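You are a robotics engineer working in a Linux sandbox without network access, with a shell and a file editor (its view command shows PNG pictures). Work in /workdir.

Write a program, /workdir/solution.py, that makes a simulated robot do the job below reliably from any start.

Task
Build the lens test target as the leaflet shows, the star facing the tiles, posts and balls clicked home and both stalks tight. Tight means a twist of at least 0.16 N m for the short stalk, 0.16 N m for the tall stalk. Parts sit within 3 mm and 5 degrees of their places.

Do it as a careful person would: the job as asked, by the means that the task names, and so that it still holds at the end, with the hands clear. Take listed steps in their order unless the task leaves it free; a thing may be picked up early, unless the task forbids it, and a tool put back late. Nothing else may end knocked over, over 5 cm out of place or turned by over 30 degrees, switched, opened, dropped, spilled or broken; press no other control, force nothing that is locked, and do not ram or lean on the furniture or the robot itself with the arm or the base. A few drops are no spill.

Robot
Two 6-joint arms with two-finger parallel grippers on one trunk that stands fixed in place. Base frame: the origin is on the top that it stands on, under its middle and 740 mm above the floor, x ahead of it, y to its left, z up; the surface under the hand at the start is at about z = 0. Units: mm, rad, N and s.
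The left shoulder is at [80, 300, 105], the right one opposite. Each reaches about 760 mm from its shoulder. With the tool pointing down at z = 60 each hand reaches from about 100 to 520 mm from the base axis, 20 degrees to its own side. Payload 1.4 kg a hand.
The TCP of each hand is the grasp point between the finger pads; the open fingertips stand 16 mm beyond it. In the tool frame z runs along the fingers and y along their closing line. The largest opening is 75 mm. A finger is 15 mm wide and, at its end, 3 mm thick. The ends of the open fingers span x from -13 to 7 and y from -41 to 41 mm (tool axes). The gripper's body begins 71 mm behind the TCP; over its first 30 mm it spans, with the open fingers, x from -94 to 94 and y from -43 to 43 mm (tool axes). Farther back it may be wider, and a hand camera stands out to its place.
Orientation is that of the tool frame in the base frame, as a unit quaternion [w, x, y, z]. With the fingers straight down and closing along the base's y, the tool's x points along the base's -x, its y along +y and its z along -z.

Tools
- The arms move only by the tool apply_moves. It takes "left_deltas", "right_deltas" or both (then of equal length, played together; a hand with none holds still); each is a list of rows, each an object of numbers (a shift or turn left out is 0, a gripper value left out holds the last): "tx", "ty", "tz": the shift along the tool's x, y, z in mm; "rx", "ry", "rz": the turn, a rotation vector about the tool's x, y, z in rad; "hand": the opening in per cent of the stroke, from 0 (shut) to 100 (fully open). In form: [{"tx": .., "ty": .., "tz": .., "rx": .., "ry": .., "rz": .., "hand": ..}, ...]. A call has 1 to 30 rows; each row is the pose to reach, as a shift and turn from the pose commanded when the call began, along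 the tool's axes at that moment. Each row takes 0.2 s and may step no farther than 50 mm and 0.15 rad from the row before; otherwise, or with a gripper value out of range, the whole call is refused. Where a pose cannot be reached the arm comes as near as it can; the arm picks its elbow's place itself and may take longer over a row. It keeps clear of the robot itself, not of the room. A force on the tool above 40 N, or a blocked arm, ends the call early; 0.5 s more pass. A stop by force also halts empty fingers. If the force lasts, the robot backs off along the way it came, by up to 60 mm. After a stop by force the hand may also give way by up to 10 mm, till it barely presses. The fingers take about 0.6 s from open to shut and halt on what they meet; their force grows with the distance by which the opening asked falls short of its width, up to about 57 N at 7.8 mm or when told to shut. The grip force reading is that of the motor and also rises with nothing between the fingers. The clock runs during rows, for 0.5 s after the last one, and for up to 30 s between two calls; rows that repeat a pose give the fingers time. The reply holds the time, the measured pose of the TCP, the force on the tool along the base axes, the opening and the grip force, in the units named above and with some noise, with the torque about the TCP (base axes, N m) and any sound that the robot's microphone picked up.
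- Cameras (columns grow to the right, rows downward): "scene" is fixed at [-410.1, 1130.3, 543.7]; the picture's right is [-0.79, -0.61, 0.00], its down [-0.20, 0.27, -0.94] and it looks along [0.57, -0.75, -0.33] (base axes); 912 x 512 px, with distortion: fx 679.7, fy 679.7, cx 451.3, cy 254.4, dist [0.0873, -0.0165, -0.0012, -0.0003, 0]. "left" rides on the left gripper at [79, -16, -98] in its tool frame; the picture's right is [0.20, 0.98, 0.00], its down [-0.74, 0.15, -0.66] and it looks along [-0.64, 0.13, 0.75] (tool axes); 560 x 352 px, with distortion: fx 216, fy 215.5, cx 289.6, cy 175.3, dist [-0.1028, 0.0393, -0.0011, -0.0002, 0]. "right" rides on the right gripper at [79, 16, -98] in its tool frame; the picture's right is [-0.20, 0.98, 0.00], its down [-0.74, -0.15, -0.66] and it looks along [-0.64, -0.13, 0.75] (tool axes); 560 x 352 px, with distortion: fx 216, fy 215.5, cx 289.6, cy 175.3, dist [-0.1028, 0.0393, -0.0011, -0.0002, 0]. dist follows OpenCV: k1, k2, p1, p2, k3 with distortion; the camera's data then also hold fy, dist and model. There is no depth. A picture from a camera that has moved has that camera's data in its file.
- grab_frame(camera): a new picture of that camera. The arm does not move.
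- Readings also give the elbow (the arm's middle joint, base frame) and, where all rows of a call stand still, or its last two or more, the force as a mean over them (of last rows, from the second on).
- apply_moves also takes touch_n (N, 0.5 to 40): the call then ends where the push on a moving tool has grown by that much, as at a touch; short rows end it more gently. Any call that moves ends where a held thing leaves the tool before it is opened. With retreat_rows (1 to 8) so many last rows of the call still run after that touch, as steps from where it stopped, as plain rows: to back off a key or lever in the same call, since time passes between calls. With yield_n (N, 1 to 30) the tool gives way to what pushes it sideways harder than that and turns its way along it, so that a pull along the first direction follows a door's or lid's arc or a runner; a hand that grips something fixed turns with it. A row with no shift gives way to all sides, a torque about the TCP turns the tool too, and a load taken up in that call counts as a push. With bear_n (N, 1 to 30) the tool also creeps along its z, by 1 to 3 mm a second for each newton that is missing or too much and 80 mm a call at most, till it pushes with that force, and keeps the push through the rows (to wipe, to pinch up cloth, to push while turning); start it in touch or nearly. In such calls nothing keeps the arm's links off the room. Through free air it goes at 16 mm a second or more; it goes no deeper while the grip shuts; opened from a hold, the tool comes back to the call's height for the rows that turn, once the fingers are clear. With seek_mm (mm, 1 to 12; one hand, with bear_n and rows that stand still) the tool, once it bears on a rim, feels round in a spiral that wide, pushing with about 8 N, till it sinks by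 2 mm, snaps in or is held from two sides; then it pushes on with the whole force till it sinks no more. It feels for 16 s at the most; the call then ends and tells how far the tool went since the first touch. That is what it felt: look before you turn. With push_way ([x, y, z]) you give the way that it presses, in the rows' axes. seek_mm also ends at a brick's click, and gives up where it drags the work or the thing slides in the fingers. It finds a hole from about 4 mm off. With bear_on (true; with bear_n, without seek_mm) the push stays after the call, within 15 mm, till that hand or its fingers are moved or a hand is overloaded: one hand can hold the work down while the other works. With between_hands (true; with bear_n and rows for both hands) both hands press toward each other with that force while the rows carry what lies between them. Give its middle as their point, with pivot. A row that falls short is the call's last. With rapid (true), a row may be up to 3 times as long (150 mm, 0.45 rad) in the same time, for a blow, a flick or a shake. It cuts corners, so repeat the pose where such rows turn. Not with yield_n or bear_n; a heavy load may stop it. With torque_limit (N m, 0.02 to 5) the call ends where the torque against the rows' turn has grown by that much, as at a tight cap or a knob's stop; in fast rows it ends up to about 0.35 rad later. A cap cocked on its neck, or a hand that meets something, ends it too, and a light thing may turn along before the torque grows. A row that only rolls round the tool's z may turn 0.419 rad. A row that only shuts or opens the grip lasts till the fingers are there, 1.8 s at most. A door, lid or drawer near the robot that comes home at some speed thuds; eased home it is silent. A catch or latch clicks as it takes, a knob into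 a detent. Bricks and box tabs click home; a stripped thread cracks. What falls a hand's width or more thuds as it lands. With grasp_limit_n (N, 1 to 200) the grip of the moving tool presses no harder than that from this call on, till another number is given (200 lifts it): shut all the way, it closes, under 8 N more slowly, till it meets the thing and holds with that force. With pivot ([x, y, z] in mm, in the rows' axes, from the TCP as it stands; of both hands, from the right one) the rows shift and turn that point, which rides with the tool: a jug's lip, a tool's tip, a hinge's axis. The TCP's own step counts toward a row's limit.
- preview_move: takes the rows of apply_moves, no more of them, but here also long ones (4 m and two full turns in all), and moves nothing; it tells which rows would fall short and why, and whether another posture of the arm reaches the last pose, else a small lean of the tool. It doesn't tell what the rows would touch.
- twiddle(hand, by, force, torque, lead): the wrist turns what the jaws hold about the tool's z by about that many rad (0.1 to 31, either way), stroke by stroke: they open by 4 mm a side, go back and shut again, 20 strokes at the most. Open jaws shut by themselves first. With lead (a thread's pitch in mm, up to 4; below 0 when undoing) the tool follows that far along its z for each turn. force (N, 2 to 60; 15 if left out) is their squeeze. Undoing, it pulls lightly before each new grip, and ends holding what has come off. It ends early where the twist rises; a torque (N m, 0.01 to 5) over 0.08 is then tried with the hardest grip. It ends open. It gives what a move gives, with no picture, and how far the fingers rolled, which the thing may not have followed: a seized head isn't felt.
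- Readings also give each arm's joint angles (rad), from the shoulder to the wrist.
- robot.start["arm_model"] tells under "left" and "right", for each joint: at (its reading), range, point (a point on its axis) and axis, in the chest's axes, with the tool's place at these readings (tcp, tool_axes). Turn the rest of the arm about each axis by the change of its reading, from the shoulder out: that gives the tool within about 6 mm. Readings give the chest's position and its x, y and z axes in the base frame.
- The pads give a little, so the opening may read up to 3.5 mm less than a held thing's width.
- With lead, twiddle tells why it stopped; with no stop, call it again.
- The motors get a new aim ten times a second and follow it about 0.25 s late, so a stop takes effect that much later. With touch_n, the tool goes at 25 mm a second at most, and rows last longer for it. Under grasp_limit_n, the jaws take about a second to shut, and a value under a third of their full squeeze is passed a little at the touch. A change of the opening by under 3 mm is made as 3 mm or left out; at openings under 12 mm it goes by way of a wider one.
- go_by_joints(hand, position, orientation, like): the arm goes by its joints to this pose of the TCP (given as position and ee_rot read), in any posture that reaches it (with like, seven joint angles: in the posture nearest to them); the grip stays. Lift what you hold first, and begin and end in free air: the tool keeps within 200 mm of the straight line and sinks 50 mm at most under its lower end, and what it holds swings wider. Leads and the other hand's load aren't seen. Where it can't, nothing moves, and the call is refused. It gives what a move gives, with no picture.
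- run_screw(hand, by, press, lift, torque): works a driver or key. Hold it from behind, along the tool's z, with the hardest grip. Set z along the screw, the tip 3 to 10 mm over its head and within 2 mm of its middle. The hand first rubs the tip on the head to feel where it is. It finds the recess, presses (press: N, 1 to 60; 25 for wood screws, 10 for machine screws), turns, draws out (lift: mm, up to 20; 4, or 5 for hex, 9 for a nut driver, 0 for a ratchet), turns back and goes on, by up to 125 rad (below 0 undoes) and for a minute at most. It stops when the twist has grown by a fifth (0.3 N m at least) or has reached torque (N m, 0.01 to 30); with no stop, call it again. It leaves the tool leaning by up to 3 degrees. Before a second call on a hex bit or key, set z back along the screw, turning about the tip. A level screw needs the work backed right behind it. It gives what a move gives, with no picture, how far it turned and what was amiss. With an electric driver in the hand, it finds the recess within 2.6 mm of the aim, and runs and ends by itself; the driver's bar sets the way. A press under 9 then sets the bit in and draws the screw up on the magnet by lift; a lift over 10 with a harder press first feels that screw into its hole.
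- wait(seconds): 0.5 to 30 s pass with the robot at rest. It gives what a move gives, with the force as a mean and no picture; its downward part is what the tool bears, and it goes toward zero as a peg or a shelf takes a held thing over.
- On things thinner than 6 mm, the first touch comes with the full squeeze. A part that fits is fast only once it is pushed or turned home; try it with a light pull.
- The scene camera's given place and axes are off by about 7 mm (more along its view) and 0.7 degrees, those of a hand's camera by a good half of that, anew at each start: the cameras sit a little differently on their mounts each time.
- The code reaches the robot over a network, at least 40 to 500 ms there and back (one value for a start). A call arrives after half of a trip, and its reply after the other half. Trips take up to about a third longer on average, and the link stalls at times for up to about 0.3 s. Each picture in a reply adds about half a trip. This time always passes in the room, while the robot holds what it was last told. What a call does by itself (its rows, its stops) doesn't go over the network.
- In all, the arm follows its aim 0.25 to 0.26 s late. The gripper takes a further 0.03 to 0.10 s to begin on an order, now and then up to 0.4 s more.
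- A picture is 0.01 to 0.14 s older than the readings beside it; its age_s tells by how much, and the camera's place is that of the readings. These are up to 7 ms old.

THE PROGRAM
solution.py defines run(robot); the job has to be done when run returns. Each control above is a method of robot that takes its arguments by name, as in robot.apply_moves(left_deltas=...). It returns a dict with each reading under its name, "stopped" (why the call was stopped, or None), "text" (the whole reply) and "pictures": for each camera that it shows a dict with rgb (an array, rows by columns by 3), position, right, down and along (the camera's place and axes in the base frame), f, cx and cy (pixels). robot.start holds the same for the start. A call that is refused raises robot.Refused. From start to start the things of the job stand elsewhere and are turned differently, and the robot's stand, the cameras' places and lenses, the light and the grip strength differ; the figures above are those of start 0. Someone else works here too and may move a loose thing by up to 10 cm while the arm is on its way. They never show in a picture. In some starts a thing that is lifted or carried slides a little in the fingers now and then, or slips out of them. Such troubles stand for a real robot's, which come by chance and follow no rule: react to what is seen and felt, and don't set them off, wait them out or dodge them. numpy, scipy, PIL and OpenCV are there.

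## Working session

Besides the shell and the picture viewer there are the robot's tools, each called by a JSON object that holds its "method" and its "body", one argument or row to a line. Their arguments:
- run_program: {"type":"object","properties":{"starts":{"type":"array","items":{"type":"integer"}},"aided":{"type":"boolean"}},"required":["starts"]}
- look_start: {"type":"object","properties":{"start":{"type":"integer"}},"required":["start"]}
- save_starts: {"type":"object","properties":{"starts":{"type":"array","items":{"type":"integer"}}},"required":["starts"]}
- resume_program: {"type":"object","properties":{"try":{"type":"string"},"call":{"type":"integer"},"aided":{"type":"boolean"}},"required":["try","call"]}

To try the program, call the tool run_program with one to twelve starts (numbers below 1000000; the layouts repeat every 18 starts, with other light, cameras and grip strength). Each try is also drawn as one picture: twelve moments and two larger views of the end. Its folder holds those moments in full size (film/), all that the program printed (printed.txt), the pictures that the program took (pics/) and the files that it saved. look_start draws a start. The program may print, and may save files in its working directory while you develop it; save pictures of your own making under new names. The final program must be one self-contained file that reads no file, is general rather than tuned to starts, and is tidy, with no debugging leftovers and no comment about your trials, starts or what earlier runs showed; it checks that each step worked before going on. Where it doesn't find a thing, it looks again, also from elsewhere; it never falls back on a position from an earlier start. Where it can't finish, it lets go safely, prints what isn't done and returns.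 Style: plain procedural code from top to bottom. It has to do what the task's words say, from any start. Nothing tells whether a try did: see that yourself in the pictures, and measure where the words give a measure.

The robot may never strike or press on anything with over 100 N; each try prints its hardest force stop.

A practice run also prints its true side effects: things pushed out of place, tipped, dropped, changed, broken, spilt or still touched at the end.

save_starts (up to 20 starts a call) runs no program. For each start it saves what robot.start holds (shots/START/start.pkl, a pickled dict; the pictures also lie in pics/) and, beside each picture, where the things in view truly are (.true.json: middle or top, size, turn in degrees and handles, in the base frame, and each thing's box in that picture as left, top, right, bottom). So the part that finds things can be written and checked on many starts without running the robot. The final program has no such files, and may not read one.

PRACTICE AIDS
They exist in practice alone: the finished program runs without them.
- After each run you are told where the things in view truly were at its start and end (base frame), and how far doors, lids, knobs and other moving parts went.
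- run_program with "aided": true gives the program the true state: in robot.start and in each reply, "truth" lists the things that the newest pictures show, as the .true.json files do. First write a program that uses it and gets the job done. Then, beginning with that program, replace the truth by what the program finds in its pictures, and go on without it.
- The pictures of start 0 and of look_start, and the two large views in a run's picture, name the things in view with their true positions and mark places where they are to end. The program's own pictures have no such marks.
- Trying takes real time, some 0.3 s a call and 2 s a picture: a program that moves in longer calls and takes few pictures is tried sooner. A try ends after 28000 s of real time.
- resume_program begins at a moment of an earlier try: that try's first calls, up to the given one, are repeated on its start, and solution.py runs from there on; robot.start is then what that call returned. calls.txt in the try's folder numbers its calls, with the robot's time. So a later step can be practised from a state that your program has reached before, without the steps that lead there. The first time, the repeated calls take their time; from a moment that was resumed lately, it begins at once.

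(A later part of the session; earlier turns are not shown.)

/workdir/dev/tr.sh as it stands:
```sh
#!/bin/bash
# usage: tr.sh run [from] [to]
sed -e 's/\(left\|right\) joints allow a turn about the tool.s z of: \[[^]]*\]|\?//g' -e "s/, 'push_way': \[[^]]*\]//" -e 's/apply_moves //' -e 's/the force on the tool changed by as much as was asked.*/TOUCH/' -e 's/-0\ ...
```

```bash
cd /workdir/dev; W=170 ./tr.sh 040_start82 730 1400 | grep -v "settle\|creep\|miss \|far \|twists\|   > {'touch" | cut -c1-170 | head -150
```

```text
773 == saved mirror ball
773 PLAN mirror ball right 2.93 direct [-7.5 0.3 31.4] [0.8 0 -0.6]
776 spot mirror ball 0.36 0.64 [-1.1 -1.0 -0.6 -0.3 -0.2 1.1] <v151>
781 TROUBLE mirror ball the fingers did not get the mirror ball
781 == saved mirror ball
785 FIND mirror ball 0 1 [146.3 -381.1 12.5]
823 FIND mirror ball 1 17 False
833 FIND mirror ball 2 3 [169.3 -414.5 11.1]
833 PLAN mirror ball right 1.09 direct [-2.4 0 29.7] [0.8 0 -0.6]
837 spot mirror ball 0.21 0.56 [1.1 4.1 -0.8 -0.2 0 0] <v152>
844 TROUBLE mirror ball the fingers did not get the mirror ball
844 == saved mirror ball
844 get clear 2
849 FIND mirror ball 0 1 [170.5 -410.5 10.3]
895 FIND mirror ball 1 20 False
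897 FIND mirror ball 2 0 False
938 FIND mirror ball 3 18 False
947 plate mirror ball 09 0.28 [490.3 65.7 40.9]
947 TROUBLE mirror ball the mirror ball is nowhere to be seen
947 == saved mirror ball
948 FIND mirror ball 0 0 False
992 FIND mirror ball 1 19 False
997 FIND mirror ball 2 1 False
1041 FIND mirror ball 3 19 False
1049 plate mirror ball 0.11 0.37 [487.1 64.0 40.0]
1049 TROUBLE mirror ball the mirror ball is nowhere to be seen
1049 == saved mirror ball
1050 FIND mirror ball 0 0 False
1093 FIND mirror ball 1 19 False
1100 FIND mirror ball 2 2 [174.5 -399.3 9.0]
1100 PLAN mirror ball right 0.56 direct [-3.7 0 28.2] [0.8 0 -0.6]
1104 spot mirror ball 05 0.19 [-0.7 2.9 0 0.3 0.2 -0.8] <v153>
1104 TROUBLE mirror ball the mirror ball is not where it was
1104 == saved mirror ball
1114 FIND mirror ball 0 4 [190.7 -413.0 7.8]
1114 PLAN mirror ball right 1.27 direct [-2.9 0.6 29.3] [0.8 -0.2 -0.5]
1118 spot mirror ball 0.12 0.28 [2.6 1.4 0 0 0 0] <v154>
1118 TROUBLE mirror ball the mirror ball is not where it was
1118 == saved mirror ball
1128 FIND mirror ball 0 4 [188.8 -411.4 7.7]
1128 PLAN mirror ball right 4.37 direct [-2.4 0.5 29.7] [0.7 -0.2 -0.6]
1132 spot mirror ball 0.12 0.34 [1.1 1.0 -0.1 0 0 -0.1] <v155>
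1132 TROUBLE mirror ball the mirror ball is not where it was
1132 == saved mirror ball
1138 FIND mirror ball 0 2 [184.1 -400.1 9.8]
1138 PLAN mirror ball right 4.95 direct [-2.4 0.3 29.7] [0.8 -0.1 -0.6]
1142 spot mirror ball 0.18 0.41 [-0.9 -3.0 -0.1 0 0 0.1] <v156>
1142 TROUBLE mirror ball the mirror ball lies a little aside
1142 == saved mirror ball
1142 PLAN mirror ball right 2.39 direct [-4.1 -0.2 26.8] [0.9 0 -0.3]
1144 spot mirror ball 0.43 0.67 [-1.0 0.7 -0.7 -0.2 0.3 0.7] <v157>
1149 in hand 0.74 60 [0.0 -0.1 0.2 0 0.1 -0.2] free 0.75 [0.0 0 0.5 -0.1 1.2 -0.5] <v158>
1153 base 0.64 391 [-0.1 0.8 -0.2 0.2 0.1 -0.2] <v159>
1153 base 0.75 708 [0.5 1.4 -0.1 0 -0.1 0.2] <v160>
1153 in hand 0.60 101 [1.0 0.4 -0.1 0.2 -0.3 0] free 0.60 [1.1 0.4 -0.1 0.3 -0.3 0] <v161>
1153 witness <v162>
1158 over [-0.7 0.1 2.6 0.3 0.1 0] F [0.6 0.5 2.6] -> 3.01
1159 over [-0.2 0.9 1.1 0.5 -0.1 0] F [-1.0 -0.7 2.2] -> 1.23
1160   press 5 [0.9 2.3 6.1] joints off [4.5 -5.8 0.7 -8.1 -3.7 -1.9] trim [8.1 3.7 1.9] lead 22.45
1161   press 10 [-0.3 0.1 11.2] joints off [4.4 -6.2 -7.4 7.2 -2.2 -1.8] trim [0.9 5.9 3.6] lead 46.62
1164 base 0.63 336 [-0.1 0.5 0.3 0 0.2 -0.1] <v163>
1164 base 0.76 751 [-0.6 0.8 -0.3 0.1 0 0] <v164>
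1164 in hand 0.61 91 [0.5 0.2 -0.3 0.1 0.4 0] free 0.62 [0.5 0.2 -0.4 0.1 1.0 0] <v165>
1164 witness <v166>
1164 foot [1.4 1.9 1.8 1.3] [0.0 0.2]
1168 base 0.76 750 [-1.0 0.9 -0.5 0.1 0.1 0.1] <v167>
1168 base 0.63 368 [-1.0 1.5 0.1 0.1 0.2 0] <v168>
1168 seated mirror ball 0.61 135 free 0.61 <v169>
1168 approach left 0.19 [0.1 -0.3 -0.9]
1168 get clear 1
1173 base 0.72 668 [-1.2 -0.2 0 -0.2 0.1 0] <v170>
1178   press 4 [1.5 -1.1 11.0] joints off [0.2 -5.9 -5.9 1.1 -2.0 4.3] trim [-1.1 2.0 -4.3] lead 5.79
1179    > {} F [1.2 -0.5 15.8] w 13.70 heard: snap
1179   press 8 [1.2 -0.5 15.8] joints off [1.1 -4.9 -5.2 1.8 -0.6 1.4] trim [-3.0 2.5 -5.8] lead 11.28
1180 == saved grey ball
1180 PLAN grey ball right 1.00 direct [-4.1 0.1 26.8] [0.9 0 -0.3]
1183 spot grey ball 04 0.24 [0.0 0.8 -0.1 -0.1 0 0.4] <v171>
1183 TROUBLE grey ball the grey ball lies a little aside
1183 == saved grey ball
1183 PLAN grey ball right 1.00 direct [-4.1 0.1 26.8] [0.9 0 -0.3]
1185 spot grey ball 0.63 0.93 [-0.3 -0.3 -0.1 0 0.4 0] <v172>
1190 in hand 0.88 59 [0.7 -0.1 -0.6 0 -0.1 0] free 0.90 [0.9 -0.1 -1.0 0 0.3 0] <v173>
1195 base 0.72 118 [-1.7 0.8 -0.2 0.3 0 -0.4] <v174>
1195 base 0.69 518 [-1.1 0 -1.0 0 0.1 -0.1] <v175>
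1195 in hand 0.75 114 [0 0 0.1 0.2 0.1 0] free 0.76 [0 0 0.1 0.2 0.1 0] <v176>
1195 witness <v177>
1200 over [1.0 1.2 6.5 0.9 -1.0 0] F [-1.7 -1.3 4.6] -> 8.91
1200 over [1.0 1.2 6.5 0.9 -1.0 0] F [-1.7 -1.3 4.6] -> 8.91
1203 base 0.71 123 [-1.6 0.2 -0.3 0.2 0.1 -0.4] <v178>
1203 base 0.70 517 [-0.4 0.6 -1.1 0 0 0] <v179>
1203 in hand 0.72 114 [-0.8 -1.2 0.2 -2.8 1.9 0] free 0.73 [-0.8 -1.2 0.2 -3.0 2.1 0] <v180>
1203 witness <v181>
1208 over [-1.1 1.0 1.5 0.2 0.1 0.2] F [1.0 0.5 1.3] -> 1.53
1209 over [-1.0 1.5 1.2 0.6 -0.4 0.1] F [-0.2 0.3 4.0] -> 3.10
1210   press 5 [4.8 4.0 4.5] joints off [-1.0 -7.0 19.5 -41.1 2.2 1.3] trim [41.1 -2.2 -1.3] lead 30.34
1211   press 10 [-1.8 -1.9 14.0] joints off [0.9 -3.4 -1.4 -3.5 -2.8 2.7] trim [44.7 0.5 -4.0] lead 69.85
1214 base 0.62 135 [-2.5 1.6 -0.3 0.1 0.1 -0.7] <v182>
1214 base 0.69 440 [-0.2 0.3 -1.4 0 -0.1 0] <v183>
1214 in hand 0.85 103 [-0.1 -0.3 0.3 -2.4 1.6 0] free 0.85 [-0.2 -0.4 0.3 -2.6 1.8 0] <v184>
1214 witness <v185>
1214 foot [3.3 3.0 1.7 2.0] [0.2 0.2]
1218 base 0.71 450 [-0.3 0.4 -1.3 0 0 0] <v186>
1218 base 0.60 120 [-1.6 1.1 -0.3 0.1 0.3 -0.6] <v187>
1218 seated grey ball 0.84 146 free 0.84 <v188>
1218 approach left 0.41 [-0.1 -0.5 -0.9]
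1222 base 0.71 470 [-0.5 -0.1 -1.0 0.1 -0.1 -0.1] <v189>
1226   press 4 [-5.6 1.9 9.0] joints off [3.0 -8.5 -4.6 0.8 2.6 0.8] trim [-0.8 -2.6 -0.8] lead 10.16
1227   press 8 [-2.9 1.3 16.4] joints off [4.9 -11.0 -2.9 -2.9 -4.9 -1.1] trim [2.1 2.3 0.3] lead 19.97
1228    > {} F [-3.2 2.2 18.1] w 13.30 heard: snap
1228   press 12 [-3.2 2.2 18.1] joints off [5.3 -8.5 -6.3 4.4 -2.6 0.3] trim [-2.2 5.0 0] lead 30.57
1240 base 0.69 372 [0.1 -0.4 0.3 -0.2 0.1 -0.1] <v190>
1240 base 0.65 316 [-0.7 0.3 -0.1 0.3 0.1 0] <v191>
1240 base 0.56 389 [-1.7 0.1 -0.1 -0.4 0.4 0.1] <v192>
1240 base 0.65 281 [0.3 0.2 0.2 0 0 -0.1] <v193>
1240 seated black tile 0.79 198 free 0.78 <v194>
1240 seated grey tile 0.85 194 free 0.84 <v195>
1240 seated white tile 0.84 195 free 0.84 <v196>
1240 seated yellow tile 0.85 194 free 0.84 <v197>
1240 seated purple tile 0.85 182 free 0.82 <v198>
1240 seated teal tile 0.87 169 free 0.88 <v199>
1240 seated blue tile 0.87 167 free 0.85 <v200>
1240 seated green tile 0.83 143 free 0.81 <v201>
1240 seated red tile 0.86 150 free 0.87 <v202>
1240 seated star chart 0.89 1728 <v203>
1240 seated rail 0.28 720 free 0.25 <v204>
1249 base 0.68 357 [0.2 -0.8 0.1 0 0.1 -0.2] <v205>
1249 base 0.57 358 [-0.8 0.4 0.4 0.3 0.3 0] <v206>
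1249 base 0.62 379 [-1.1 0.8 -0.4 0.2 0.3 0] <v207>
1249 base 0.73 321 [-0.5 1.7 0 0 0 0.2] <v208>
1249 seated rail 0.33 695 free 0.32 <v209>
1258 base 0.60 327 [-1.3 1.1 -0.4 -0.1 0.3 0.2] <v210>
1258 base 0.71 353 [-1.5 1.5 0.4 -0.1 0.1 0.2] <v211>
1258 base 0.62 385 [-1.3 -0.1 0.8 -0.2 0.1 0] <v212>
1258 base 0.65 227 [-1.0 1.6 -0.4 0.1 0.2 0.3] <v213>
1258 seated rail 0.31 882 free 0.31 <v214>
1258 seated ramp 0.62 442 free 0.62 <v215>
1258 == saved rail
1268 FIND rail 0 4 False
1309 FIND rail 1 18 False
1319 FIND rail 2 4 False
1364 FIND rail 3 19 False
1373 plate rail 0.26 0.87 [498.8 -37.9 34.2]
1373 TROUBLE rail no grip reaches the rail
1373 == saved rail
1373 TROUBLE rail no grip reaches the rail
1373 == saved rail
1373 TROUBLE rail no grip reaches the rail
1373 == saved rail
1373 TROUBLE rail no grip reaches the rail
1373 == saved rail
```

```bash
cd /workdir/src; wc -l *; cat 60_motion.py
```

```text
   207 10_geometry.py
   145 20_solids.py
    34 30_shapes.py
   100 32_parts.py
   138 40_vision.py
    25 50_calibration.py
   114 55_clearance.py
   223 60_motion.py
   107 70_survey.py
   152 72_base.py
   183 74_search.py
   131 76_find.py
   257 80_plan.py
   114 82_hold.py
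   129 84_take.py
   205 86_put.py
    99 88_finish.py
   106 90_run.py
  2469 total


# ---------------------------------------------------------------- moving

ROW_KEYS = ("tx", "ty", "tz", "rx", "ry", "rz")
STROKE = 75.0
PLAY = 0.002
LONGEST_LEAD = 75.0
# How far each joint's motor and its link give way, in rad for each N m.
MOTOR_GIVE = 1 / np.array([200, 380, 500, 12, 14, 12])
LINK_GIVE = np.array([0.08, 0.08, 0.09, 0.35, 0.6, 0.3]) * DEG
# Joints of the right arm (the left mirrors them) that keep it out of the way, and that hold its hand high over its side.
PARKED = np.array([-1.2, -0.6, 2.0, 1.2, 0.0, 0.0])
RAISED = np.array([0.1, -0.5, 1.8, 1.2, 0.0, 0.0])


def mirrored(hand, joints):
    return joints * np.array([-SIDE[hand], 1, 1, 1, -SIDE[hand], -SIDE[hand]])


def take_up_play(arm, first_joint):
    arm.play = float(np.clip(arm.play + (first_joint - arm.joints[0]) / PLAY, -1, 1))


def note(world, reply):
    """Keeps the readings of a reply."""
    for arm in world.arms.values():
        joints = read_joints(arm.name, reply)
        take_up_play(arm, joints[0])
        arm.joints, arm.width, arm.force = joints, reply[arm.name + "_width"], np.array(reply[arm.name + "_force"])
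    world.snaps += "snap" in reply.get("text", "")
    return reply


def send(world, arm, path, opening=None, start=None, **options):
    """One call that takes the arm through rows of joints. They count from its readings, unless a start is given."""
    local = inverse(arm_chain(arm.name, arm.joints if start is None else start)[0]) @ arm_chain(arm.name, np.asarray(path))[0]
    rows = [dict(zip(ROW_KEYS, step.tolist())) for step in gap(local, np.eye(4))]
    if opening is not None:
        rows = [dict(row, hand=float(np.clip(100 * opening / STROKE, 0, 100))) for row in rows]
    reply = note(world, world.robot.apply_moves(**{arm.name + "_deltas": rows}, **options))
    arm.aim = arm.joints if reply["stopped"] else path[-1]
    for one in world.arms.values():
        if one.load and one.width < one.held_width / 2:
            part, one.load = one.load, None
            part.at, part.last = None, tool_now(one)[:3, 3]
            raise Failed(f"the {part.name} slipped out of the fingers")
    return reply


def glide(world, arm, goal, pace=14, opening=None, **options):
    """Takes the tool straight to a true pose."""
    start = tool_now(arm)
    step = gap(goal, start)
    count = int(max(np.linalg.norm(step[:3]) / pace, np.linalg.norm(step[3:]) / 0.08)) + 1
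    tools = nudge(start, np.linspace(0, 1, count + 1)[1:, None] * step)
    swivel = joints_for(arm, goal, arm.play)[0][0] - arm.joints[0]
    joints, margin = joints_for(arm, tools, np.clip(arm.play + 4 * swivel / PLAY, -1, 1))
    if margin.min() < -0.02 or count > 30:
        raise Failed(f"the {arm.name} arm does not reach there")
    return send(world, arm, joints, opening, **options)


def settle(world, arm, goal, within):
    """Corrects the soft arm until the tool lies so near to a true pose, or till something is in its way."""
    for _ in range(5):
        miss = gap(goal, tool_now(arm))
        trace("  settle", miss[:3], miss[3:] / DEG)  # dev
        if np.linalg.norm(miss * [1, 1, 0.5, 40, 40, 40]) < within or np.linalg.norm(arm.force) > 13:
            return
        glide(world, arm, nudge(tool_now(arm), 0.65 * miss))


def set_fingers(world, arm, opening):
    """Opens or shuts the fingers, and leaves the arm's aim as it is."""
    return send(world, arm, [arm.aim], opening, start=arm.aim)


def drive(world, arm, joints, count):
    """In touch with something: takes the arm's aim to these joints, wherever the tool itself stays."""
    return send(world, arm, np.linspace(arm.aim, joints, count + 1)[1:], start=arm.aim)


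def retrace(world, arm, rows, **options):
    """In touch with something: takes the arm's aim along rows of joints, from the nearest one on."""
    return send(world, arm, rows[np.abs(rows - arm.aim).sum(1).argmin():], start=arm.aim, **options)


def drive_to(world, arm, tool, pace=4):
    """In touch with something: aims the tool at a true pose."""
    joints = joints_for(arm, tool, arm.play)[0]
    step = gap(*arm_chain(arm.name, np.array([joints, arm.aim]))[0])
    return drive(world, arm, joints, min(30, int(max(np.linalg.norm(step[:3]) / pace, np.linalg.norm(step[3:]) / 0.05)) + 1))


def press(world, arm, tool, point, forces):
    """Presses straight down on a point from a tool pose with each of the forces, till something snaps.
    The soft joints are aimed beyond that pose by as much as they give way, so that the tool keeps it."""
    home, snaps = joints_for(arm, tool, arm.play)[0], world.snaps
    held, points, axes = arm_chain(arm.name, home)
    torques, trim = (np.cross(point - points, -EZ) * axes).sum(1) / 1000, np.zeros(6)
    for force in forces:
        wanted = home + force * torques * LINK_GIVE
        aim = wanted + force * torques * MOTOR_GIVE + trim
        if np.linalg.norm(gap(arm_chain(arm.name, aim)[0], held)[:3]) > LONGEST_LEAD:
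            break
        reply = drive(world, arm, aim, 4)
        trim[3:] += (wanted - arm.joints)[3:]
        trace("  press", force, arm.force, "joints off", (arm.joints - wanted) * 1000, "trim", trim[3:] * 1000, "lead", np.linalg.norm(gap(arm_chain(arm.name, aim)[0], held)[:3]))  # dev
        if world.snaps > snaps or reply["stopped"] or np.linalg.norm(arm.force) > 34:
            break


def spaced(arm, curve, pace):
    """Rows along a dense curve of joints that start and end gently; pace is the longest step in mm."""
    tools = arm_chain(arm.name, curve)[0]
    steps = gap(tools[1:], tools[:-1])
    effort = np.max([np.linalg.norm(steps[:, :3], axis=1) / pace, np.linalg.norm(steps[:, 3:], axis=1) / 0.135,
                     np.abs(np.diff(curve, axis=0)).max(1) / 0.2], 0)
    done = np.r_[0, np.cumsum(effort + 1e-9)]
    count = int(np.ceil(done[-1])) + (2 if done[-1] > 1 else 0)
    strides = np.minimum(1, 0.45 * np.minimum(np.arange(count) + 1, count - np.arange(count)))
    while strides.sum() < done[-1] and count > 1:
        strides = np.insert(strides, count // 2, 1)
    marks = np.cumsum(strides) / strides.sum() * done[-1]
    return np.stack([np.interp(marks, done, column) for column in curve.T], -1)


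def follow(world, arm, curve, opening=None, pace=42):
    """Follows a curve of joints through free air."""
    marks = spaced(arm, curve, pace)
    for piece in np.array_split(marks, 1 + (len(marks) - 1) // 22):
        rows = spaced(arm, np.vstack([arm.joints, piece]), pace)
        reply = send(world, arm, rows, opening)
        miss = gap(arm_chain(arm.name, rows[-1])[0], arm_chain(arm.name, arm.joints)[0])
        if reply["stopped"] or np.linalg.norm(miss[:3]) > 20 or np.linalg.norm(miss[3:]) > 0.15:
            arm.balks += 1
            raise NoWay(f"the {arm.name} arm was held up ({reply['stopped'] or 'it fell short'})")


def bezier(corners, count):
    share = np.linspace(0, 1, count)[:, None]
    return np.hstack([(1 - share) ** 3, 3 * share * (1 - share) ** 2, 3 * share ** 2 * (1 - share), share ** 3]) @ corners


def within_range(joints):
    """The nearest joints that keep off their ends and leave the elbow bent."""
    return np.clip(joints, JOINT_LOW + [0.05, 0.05, 0.6, 0.05, 0.05, 0.05], JOINT_HIGH - 0.05)


def displaced(arm, joints, shift):
    return within_range(arm_solve(arm.name, shifted(arm_chain(arm.name, joints)[0], shift))[0])


def way_out(arm, joints, spheres, obstacles):
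    """The direction, from straight up to straight back, in which the hand best gets clear."""
    back = -arm_chain(arm.name, joints)[0][:3, 2]
    ways = unit(np.array([EZ, EZ + back, back]))
    rows = displaced(arm, joints, ways[:, None] * np.array([10, 20, 35, 55])[:, None])
    return ways[np.argmax(arm_room(arm, rows, spheres, obstacles, 16).sum(1) - [0, 0.5, 1])]


def route(world, arm, start, goal, spheres, obstacles):
    """A curve of joints that keeps well clear, but for its ends, or None.
    The best of some arches is bent further at random for as long as it comes too near to something."""
    hazards = (obstacles, arm_shapes(world.arms[OTHER[arm.name]], BERTH))
    first, last = (np.array([arm_room(arm, joints[None], spheres, things) for things in hazards]) for joints in (start, goal))
    leave, arrive = (way_out(arm, joints, spheres, obstacles) for joints in (start, goal))
    arches = [(0, 0, 0.33), (50, 50, 0.2), (90, 90, 0), (160, 160, 0.1), (160, 40, 0), (40, 160, 0), (160, 160, 0), (260, 260, 0)]
    best = Record(cost=np.inf)
    for attempt in range(100):
        if attempt < len(arches):
            rise, fall, share = arches[attempt]
            middle = np.array([displaced(arm, start + share * (goal - start), rise * leave),
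                               displaced(arm, goal + share * (start - goal), fall * arrive)])
        else:
            middle = within_range(best.middle + world.dice.normal(size=(2, 6)) * [1, 1, 1, 1.6, 1.6, 2] * world.dice.uniform(0.02, 0.3))
        curve = bezier(np.vstack([start, middle, goal]), 200)
        rows = spaced(arm, curve, 10)
        ways = np.cumsum(np.linalg.norm(np.diff(arm_chain(arm.name, np.vstack([start, rows]))[0][:, :3, 3], axis=0), axis=1))
        wanted = np.minimum(16, np.minimum(first + 0.15 * ways, last + 0.15 * (ways[-1] - ways)) - 1.5)
        gaps = np.array([arm_room(arm, rows, spheres, things) for things in hazards])
        lacks = np.maximum(wanted - gaps, 0)
        clear = lacks.max() < 6 and (gaps > np.minimum(first, last).clip(None, 5) - 2).all() and np.abs(curve[:, 4]).max() < 1.4
        cost = (lacks ** 2).sum() + 100 * (not clear) + ways[-1] / 100
        if cost < best.cost:
            best = Record(cost=cost, middle=middle, curve=curve if clear else None)
        if clear and not lacks.any():
            return curve
    return best.curve


def get_clear(world, arm, spheres, obstacles):
    """Draws the empty hand out from among things, till these spheres on its tool have room."""
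    way = way_out(arm, arm.joints, hand_spheres(arm.name, arm.width), obstacles)
    rows = displaced(arm, arm.joints, way * np.arange(0, 121, 10)[:, None])
    count = arm_room(arm, rows, spheres, obstacles, 8).argmax()
    if count:
        trace("get clear", count)  # dev
        follow(world, arm, np.vstack([arm.joints, rows[1:count + 1]]))


def travel(world, arm, goal, opening=None):
    """Takes an arm, with what it holds, to these joints round all known things.
    It goes by way of higher poses if need be, or if it was held up the last time."""
    obstacles = obstacles_for(world, arm)
    spheres = hand_spheres(arm.name, opening or arm.width, arm.load and (arm.load.form, arm.grasp))
    if arm.load is None:
        get_clear(world, arm, spheres, obstacles)
    ends = [displaced(arm, joints, 70 * way_out(arm, joints, spheres, obstacles)) for joints in (arm.joints, goal)]
    for stops in (2 * [[], ends, [mirrored(arm.name, RAISED)]])[arm.balks % 3:][:3]:
        curves = []
        for start, end in itertools.pairwise([arm.joints, *stops, goal]):
            curves.append(route(world, arm, start, end, spheres, obstacles))
            if curves[-1] is None:
                break
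        else:
            trace("travel", arm.name, len(stops)) if stops else None  # dev
            for curve in curves:
                follow(world, arm, curve, opening, 34 if arm.load else 42)
            arm.balks = 0
            return
    raise NoWay(f"there is no clear way for the {arm.name} arm")
```

```bash
cd /workdir/src; cat 55_clearance.py 70_survey.py 76_find.py
```

```text
# ---------------------------------------------------------------- keeping clear

def finger_spheres():
    spheres = []
    for z in (14, 8, 1, -6, -13, -22, -32, -43, -54, -65):
        back, outer = 0.884 * z - 19.8, np.interp(z, (-54, -12, 15), (25.2, 7.5, 2.7))
        for x in np.linspace(6, back, 2 + int(-back / 14)):
            spheres += [(x, y, z, np.interp(z, (-50, 0), (3.5, 1))) for y in (0, outer)]
    return np.array(spheres)


FINGER_SPHERES = finger_spheres()
BODY_SPHERES = np.array([(x, y, z, 11) for x in (-1, -22, -44, -66, -85) for y in (-36, -18, 0, 18, 36) for z in (-75,)]
                        + [(x, y, -90, 14) for x in (-14, -76) for y in (-32, 0, 32)]
                        + [(-44, 0, z, 36) for z in (-110, -140, -170)]
                        + [(x, 0, z, 15) for x, z in ((0, -130), (22, -125), (44, -118), (62, -112))], float)
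PEDESTAL = shape([drum([(0, 45), (135, 45)]),
                  solid(np.vstack([oblong(0, 0, z, 84, 214) for z in (0, 8)] + [ring(45, 75, count=8)]), spacing=500)])
# The robot halts a hand that would, with its fingers fully open, reach into this zone round a pedestal.
KEEP_OFF = shape([globe(y * EY + 38 * EZ, 40) for y in np.linspace(-73, 73, 11)] + [globe(106 * EZ, 50)])
POLE = shape([drum([(0, 52), (75, 52)]), solid(np.vstack([ring(30, 70, count=8), ring(30, 900, (-120, 0), 8)]), spacing=500)])


def hand_spheres(hand, width, load=None):
    """Rows of centre and radius that cover the gripper and its load (a shape and its pose), in the tool frame."""
    finger = FINGER_SPHERES + [0, width / 2, 0, 0]
    spheres = [finger, finger * [1, -1, 1, 1], BODY_SPHERES, [(84, -16 * SIDE[hand], -105, 24)]]
    return np.vstack(spheres + ([] if load is None else [part_spheres(*load)]))


def part_spheres(form, at):
    cells = np.unique(np.floor(form.point / 9 + 0.01), axis=0, return_index=True)[1]
    spheres = np.vstack([np.c_[form.point, form.bevel][cells]] + [np.r_[s.corners[0], s.bevel] for s in form.solids if s.ball])
    return np.c_[carry(at, spheres[:, :3]), spheres[:, 3]]


LINK_RADII = np.array([44, 44, 50, 46, 40, 36, 36, 36, 40, 36, 38])
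# The robot halts an arm that comes about this near to the other one.
BERTH = 35.0


def link_centres(hand, joints):
    """The centres of spheres that cover the upper arm, the cranked forearm and the motor that stands out from the wrist."""
    _, points, axes = arm_chain(hand, joints)
    shoulder, elbow, knuckle, wrist = (points[..., index:index + 1, :] for index in range(1, 5))
    crank, shares = np.cross(unit(knuckle - elbow), axes[..., 2:3, :]), np.linspace(0.05, 1, 6)[:, None]
    return np.concatenate([shoulder + (elbow - shoulder) * [[0.5], [0.75], [1]],
                           elbow + (knuckle - elbow) * shares + 58 * crank * (1 - shares),
                           wrist + (knuckle - wrist) * [[0.5], [0]] + axes[..., 4:5, :] * [[35], [58]]], -2)


def distances(form, points, far):
    """How far points in a shape's frame lie outside it, up to far."""
    result = np.full(len(points), float(far))
    near = np.flatnonzero(((points > form.low - far) & (points < form.high + far)).all(1))
    for piece in form.solids if len(near) else ():
        close = near[((points[near] > piece.low - far) & (points[near] < piece.high + far)).all(1)]
        if piece.ball:
            outside = np.linalg.norm(points[close] - piece.corners[0], axis=1) - piece.bevel
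        else:
            outside = (points[close] @ piece.planes[:, :3].T + piece.planes[:, 3]).max(1)
        result[close] = np.minimum(result[close], outside)
    return result


def room(centres, radii, obstacles, enough=25):
    """The least gap between each set of spheres and the obstacles (pairs of shape and pose), up to enough."""
    flat, far = centres.reshape(-1, 3), enough + radii.max()
    least = np.full(len(flat), float(far))
    middle = (flat.min(0) + flat.max(0)) / 2
    spread = np.linalg.norm(flat.max(0) - middle)
    for form, at in obstacles:
        if np.linalg.norm(carry(at, form.centre) - middle) < spread + form.radius + far:
            least = np.minimum(least, distances(form, carry(inverse(at), flat), far))
    return np.minimum((least.reshape(centres.shape[:-1]) - radii).min(-1), enough)


def arm_room(arm, joints, spheres, obstacles, enough=25):
    """The least gap that the arm and the spheres on its tool keep from the obstacles and from the upper arm."""
    tool, points, _ = arm_chain(arm.name, joints)
    upper = unit(points[..., 2:3, :] - points[..., 1:2, :])
    away = carry(tool, spheres[:, :3]) - points[..., 1:2, :]
    away -= upper * np.clip((away * upper).sum(-1, keepdims=True), 0, 264)
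    own = (np.linalg.norm(away, axis=-1) - spheres[:, 3] - 45).min(-1)
    hand = room(carry(true_tool(arm, joints), spheres[:, :3]), spheres[:, 3], obstacles, enough)
    return np.minimum(np.minimum(own, hand), room(link_centres(arm.name, joints), LINK_RADII, obstacles, enough))


def tool_now(arm):
    return true_tool(arm, arm.joints, arm.play)


def held_pose(arm):
    return tool_now(arm) @ arm.grasp


def arm_shapes(arm, berth=0):
    """An arm as pairs of shape and pose: its links, then its gripper. All but the fingers is grown by the berth."""
    wrist = np.array([(-44, 0, -165, 44), (-44, 0, -115, 46), (0, 0, -128, 18), (35, 0, -122, 20), (84, -16 * SIDE[arm.name], -105, 30)])
    links = [globe(centre, radius + berth) for centre, radius in zip(link_centres(arm.name, arm.joints), LINK_RADII)]
    gripper = fingers(arm.name, arm.width).solids + [globe(sphere[:3], sphere[3] + berth) for sphere in wrist]
    return [(shape(links), np.eye(4)), (shape(gripper), tool_now(arm))]


def loose_things(world, without=None):
    return [(part.form, part.at) for part in world.parts if part.at is not None and part is not without]


def obstacles_for(world, arm, without=None):
    other = world.arms[OTHER[arm.name]]
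    load = [(other.load.form, held_pose(other))] if other.load and other.load is not without else []
    return world.floors + world.fixtures + loose_things(world, without) + load + arm_shapes(other)


# ---------------------------------------------------------------- looking round

# Joints of the right arm (the left mirrors them) from which its camera sees all of its side of the table.
LOOKOUTS = np.array([[0.7, -0.6, 2.0, 1.3, 0.4, -0.6], [0.2, 0.2, 1.5, 1.3, 0.6, -1.6], [-0.1, 0.0, 1.6, 1.3, 0.3, -1.8],
                     [-0.6, -0.7, 2.1, 1.4, 0.5, -1.9], [-0.4, 0.1, 1.4, 1.0, -0.5, -1.9], [-1.0, 0.3, 1.3, 1.4, 0.5, -1.9],
                     [-1.7, 0.2, 1.6, 1.4, 0.9, -1.6], [-0.7, -0.7, 2.1, 1.3, -0.5, 0.9], [1.6, 0.0, 1.8, 1.4, -0.8, 1.9],
                     [0.0, -0.4, 2.2, 1.1, -0.8, 1.9]])
UNSEEN = shape([block((-300, 900), (-900, 900), (0, 145), spacing=5000),
                solid([(x + 0.28 * z, y, z) for x in (435, 900) for y in (-900, 900) for z in (0, 330)], spacing=5000)])


def aim_view(arm, view):
    """Sets a hand camera's view where the arm's calibration puts it."""
    tool = true_tool(arm, view.joints, view.play)
    view.at = tool @ arm.mount
    view.screens = [(fingers(arm.name, view.width), tool)] + view.blockers


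def snap(world, arm):
    view = make_view(world.robot.grab_frame(camera=arm.name)["pictures"][arm.name])
    view.hand, view.joints, view.play, view.width = arm.name, arm.joints, arm.play, arm.width
    view.blockers = arm_shapes(arm)[:1] + arm_shapes(world.arms[OTHER[arm.name]]) + world.trunk
    aim_view(arm, view)
    return view


def is_parked(arm):
    return np.abs(arm.joints - mirrored(arm.name, PARKED)).max() < 0.1


def park(world, arm):
    """Takes an arm out of the way. If it is hemmed in, the other arm goes first."""
    other = world.arms[OTHER[arm.name]]
    try:
        if not is_parked(arm):
            travel(world, arm, mirrored(arm.name, PARKED))
    except NoWay:
        for one in (other, arm):
            travel(world, one, mirrored(one.name, PARKED))


def tour(world, arm, stray=0.0):
    """Pictures from the lookouts of one arm, or from poses that stray so far from them."""
    park(world, world.arms[OTHER[arm.name]])
    views, obstacles = [], obstacles_for(world, arm)
    for number, joints in enumerate(LOOKOUTS):
        joints = within_range(mirrored(arm.name, joints) + world.dice.uniform(-stray, stray, 6)) if stray else mirrored(arm.name, joints)
        if not stray or arm_room(arm, joints[None], hand_spheres(arm.name, 35), obstacles)[0] > 20:
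            with contextlib.suppress(NoWay):
                travel(world, arm, joints, 35 if number % 3 == 0 else 13)
                views.append(snap(world, arm))
    return views


def viewpoints(world, arm, target, near, far, count=200, aside=0):
    """Up to so many sets of joints, picked at random, from which the camera sees a point past all known things; and the camera's poses.
    The point shows above the fingers, by up to an angle aside of the picture's middle."""
    ways = unit(world.dice.normal(size=(10 * count, 3)) + 0.5 * EZ)
    ways[:, 2] = np.abs(ways[:, 2])
    rolls, pans = world.dice.uniform(-1, 1, (2, len(ways), 1))
    rot = swing(EZ, -ways) @ turn(np.pi * rolls * EZ) @ turn(aside * pans * EY) @ turn(-18 * DEG * EX)
    cameras = pose(target + ways * world.dice.uniform(near, far, (len(ways), 1)), rot)
    joints, margin = joints_for(arm, cameras @ inverse(arm.mount))
    keep, obstacles = np.flatnonzero(margin > 0.12)[:count], obstacles_for(world, arm)
    hazards = obstacles + arm_shapes(world.arms[OTHER[arm.name]], BERTH - 12)
    keep = keep[arm_room(arm, joints[keep], hand_spheres(arm.name, 13), hazards, 30) > 28] if len(keep) else keep
    lines = target + ways[keep, None] * np.linspace(45, near, 16)[:, None]
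    keep = keep[room(lines, np.zeros(16), obstacles) > 2] if len(keep) else keep
    return joints[keep], cameras[keep]


def look_round(world, target):
    """Pictures of a place from several sides, taken with the fingers well above whatever may lie there."""
    views, ways = [], np.zeros((1, 3))
    for arm in sorted(world.arms.values(), key=lambda arm: np.linalg.norm(arm_foot(arm.name) - target)):
        if len(views) > 3:
            break
        park(world, world.arms[OTHER[arm.name]])
        joints, cameras = viewpoints(world, arm, target, 220, 420)
        sights, ranges = unit(cameras[:, :3, 3] - target), np.linalg.norm(cameras[:, :3, 3] - target, axis=1)
        merits = (arm_chain(arm.name, joints)[0][:, 2, 3] > 130) * (sights[:, 2] > 0.55) / ranges
        for _ in range(min(4 - len(views) // 2, np.count_nonzero(merits))):
            index = (merits * cdist(sights, ways).min(1)).argmax()
            ways = np.vstack([ways, sights[index]])
            with contextlib.suppress(NoWay):
                travel(world, arm, joints[index], 13)
                views.append(snap(world, arm))
    return views


def new_world(robot):
    trunk = [(POLE, np.eye(4))] + [(PEDESTAL, pose(arm_foot(hand))) for hand in SIDE]
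    arms = {hand: Record(name=hand, fault=np.zeros(len(FAULT_SPREAD)), mount=camera_mount(hand), sightings=[], load=None,
                         grasp=None, joints=read_joints(hand, robot.start), aim=None, play=0.0, balks=0) for hand in SIDE}
    world = Record(robot=robot, arms=arms, trunk=trunk, fixtures=trunk, floors=[(UNSEEN, np.eye(4))],
                   parts=new_parts(), snaps=0, astray=False, dice=np.random.default_rng(1), mishaps=(Failed, robot.Refused, ValueError))
    note(world, robot.start)
    return world


def rise(world):
    """Leans both arms back, which lifts the hands straight off whatever they stand over."""
    for arm in world.arms.values():
        lean = np.clip(arm.joints[1] + 0.6, 0, 0.4) * np.eye(6)[1]
        follow(world, arm, np.linspace(arm.joints, arm.joints - lean, 20))


FINDING_ORDER = ("post", "chart", "ramp", "rail", "tile", "stalk", "ball")
TABLE_LOW, TABLE_HIGH = np.array([-30, -780]), np.array([600, 780])


def credible(part, result):
    """Bare steel looks much like the mat and the chart shows little from above, so less is asked of them.
    Clear edges make up for a doubtful colour."""
    return result.score > {"post": 0.09, "chart": 0.15}.get(part.kind, 0.2) or result.support > 0.65 and result.colour > 0.1


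def settled(world, part, at):
    """A fitted pose put down on the floor, and levelled if it nearly lies in one of the part's ways."""
    centre = pose(part.form.centre)
    for rest in part.rests:
        up = at[:3, :3] @ rest[2, :3]
        if part.form.round_z:
            up = unit(at[:3, 2] * rest[2, 2] + unit(EZ - at[:3, 2] * at[2, 2]) * np.hypot(*rest[2, :2]))
        if np.linalg.norm(up - EZ) * part.form.radius < 2.5:
            at = pose((at @ centre)[:3, 3], swing(up, EZ) @ at[:3, :3]) @ inverse(centre)
    spheres = part_spheres(part.form, at)
    return shifted(at, (floor_at(world, spheres[:, :3]) - spheres[:, 2] + spheres[:, 3]).max() * EZ)


def search(world, parts, views, low=TABLE_LOW, high=TABLE_HIGH):
    """Looks, in the views of a stretch of the table, for those of the parts that have no pose."""
    for kind in FINDING_ORDER:
        alike = [part for part in parts if part.kind == kind and part.at is None]
        chart = tint_map(world, views, low, high, known_things(world)) if alike else None
        for part in alike:
            result = appraise(world, part, candidates(chart, part), views)
            part.at = squared(world, part, settled(world, part, result.at)) if credible(part, result) else None
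            trace("found", part.name, result.score, result.score and result.at[:3, 3])  # dev


def search_plate(world, part, views):
    """Looks for a part on the plate. As both may have the same colour, the places are ranked by their edges alone."""
    form, grid, others = part.form, carry(world.base, level_grid(5, BASE.low, BASE.high).reshape(-1, 3)), known_things(world)[1:]
    images = [np.minimum(tints(view, screens=others)[..., 3:], 0.04) for view in views]
    poses = [spin(EZ, yaw) @ resting(form, rest) for rest in part.rests for yaw in np.arange(0, 2 * np.pi, 9 / form.radius)]
    scores, starts = np.zeros((len(poses), len(grid))), []
    for at, row in zip(poses, scores) if len(views) > 1 else ():
        edges = [carry(at, outline(form, carry(inverse(at), view.at[:3, 3] - world.base[:3, 3]), view.lens[0])[0]) for view in views]
        row += mean_seen(np.vstack([tints_at(view, image, grid + edge[::1 + len(edge) // 30, None])[..., 0]
                                    for view, image, edge in zip(views, images, edges)]), 15)
        spheres = part_spheres(form, at)
        row *= room(grid[:, None] + spheres[:, :3], spheres[:, 3], others, 1) > -3
    while len(starts) < 12 and scores.any():
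        which, cell = np.unravel_index(scores.argmax(), scores.shape)
        starts.append(shifted(poses[which], grid[cell]))
        scores[:, np.linalg.norm(grid - grid[cell], axis=1) < 12] = 0
    result = appraise(world, part, starts, views, belief((6, 6, 2.5), (5, 5, 15)))
    trace("plate", part.name, result.score, result.support, result.score and result.at[:3, 3])  # dev
    if result.support > 0.55 and result.score > 0.13:
        part.at = result.at


def holder_pose(world, part):
    return world.mat @ pose([*HOLDER_PLACES[part.name], MAT.high[2]])


def in_holder(world, part, place):
    return part.name in HOLDER_PLACES and np.linalg.norm(holder_pose(world, part)[:2, 3] - place[:2]) < 12


def squared(world, part, at):
    """A part in its holder may lean, but stands square with it."""
    return pose(at[:3, 3], swing(EZ, at[:3, 2]) @ world.mat[:3, :3]) if in_holder(world, part, at[:3, 3]) and tilt(at) < 0.3 else at


def find_in_holders(world, parts, views):
    """The posts and the chart are first looked for in their holders on the mat, unless they were carried off."""
    held = [part for part in parts if part.name in HOLDER_PLACES and (part.last is None or in_holder(world, part, part.last))]
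    for part in held:
        part.at = holder_pose(world, part)
    for part in held:
        result = appraise(world, part, [part.at @ spin(EY, lean * DEG) for lean in (-3, 3)], views, belief((3, 3, 1), 2), rounds=1)
        part.at = squared(world, part, result.at) if credible(part, result) else None
        trace("found", part.name, result.score, result.score and result.at[:3, 3])  # dev


def find(world, part):
    """Looks for a part round where it last was, then all over the table, and at last on the plate."""
    for attempt in range(4):
        if part.last is not None and attempt % 2 == 0:
            middle, reach = np.clip(part.last[:2], TABLE_LOW + 100, TABLE_HIGH - 100), 170 + 50 * attempt
            views, low, high = look_round(world, np.r_[middle, BASE_TOP]), middle - reach, middle + reach
        else:
            views, low, high = [view for arm in world.arms.values() for view in tour(world, arm, 0.12)], TABLE_LOW, TABLE_HIGH
        if len(views) > 1:
            part.at, part.lost = None, False
            find_in_holders(world, [part], views)
            search(world, [part], views, np.maximum(low, TABLE_LOW), np.minimum(high, TABLE_HIGH))
        trace("FIND", part.name, attempt, len(views), part.at is not None and part.at[:3, 3])  # dev
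        if part.at is not None and not part.lost:
            return
    part.at, part.lost = None, False
    search_plate(world, part, look_round(world, carry(world.base, 20 * EZ)))
    if part.at is None:
        raise Failed(f"the {part.name} is nowhere to be seen")


def floors_of(world):
    return [(TABLE, np.eye(4)), (MAT, world.mat), (HOLDERS, world.mat), (BASE, world.base)]


def take_stock(world, views):
    """Calibrates on the first views, and finds the base and the parts in them."""
    for arm in world.arms.values():
        measure_mount(arm, [view for view in views if view.hand == arm.name])
    for view in views:
        aim_view(world.arms[view.hand], view)
    calibrate_on_base(world, views)
    find_in_holders(world, world.parts, views)
    resight(world, views)
    search(world, world.parts, views)
    world.floors = floors_of(world)
    world.fixtures = world.trunk + [(LEAFLET, world.mat), (OUTSKIRTS, world.mat)]


def take_stock_again(world, views):
    """Calibrates anew on more views, and mends the parts' poses by them."""
    resight(world, views)
    for part in world.parts:
        if part.at is not None and part.name not in HOLDER_PLACES:
            result = appraise(world, part, [part.at], views)
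            trace("again", part.name, result.score, result.score and gap(result.at, part.at) / [1, 1, 1, DEG, DEG, DEG])  # dev
            part.at = settled(world, part, result.at) if credible(part, result) else None
    find_in_holders(world, world.parts, views)
    search(world, world.parts, views)
```

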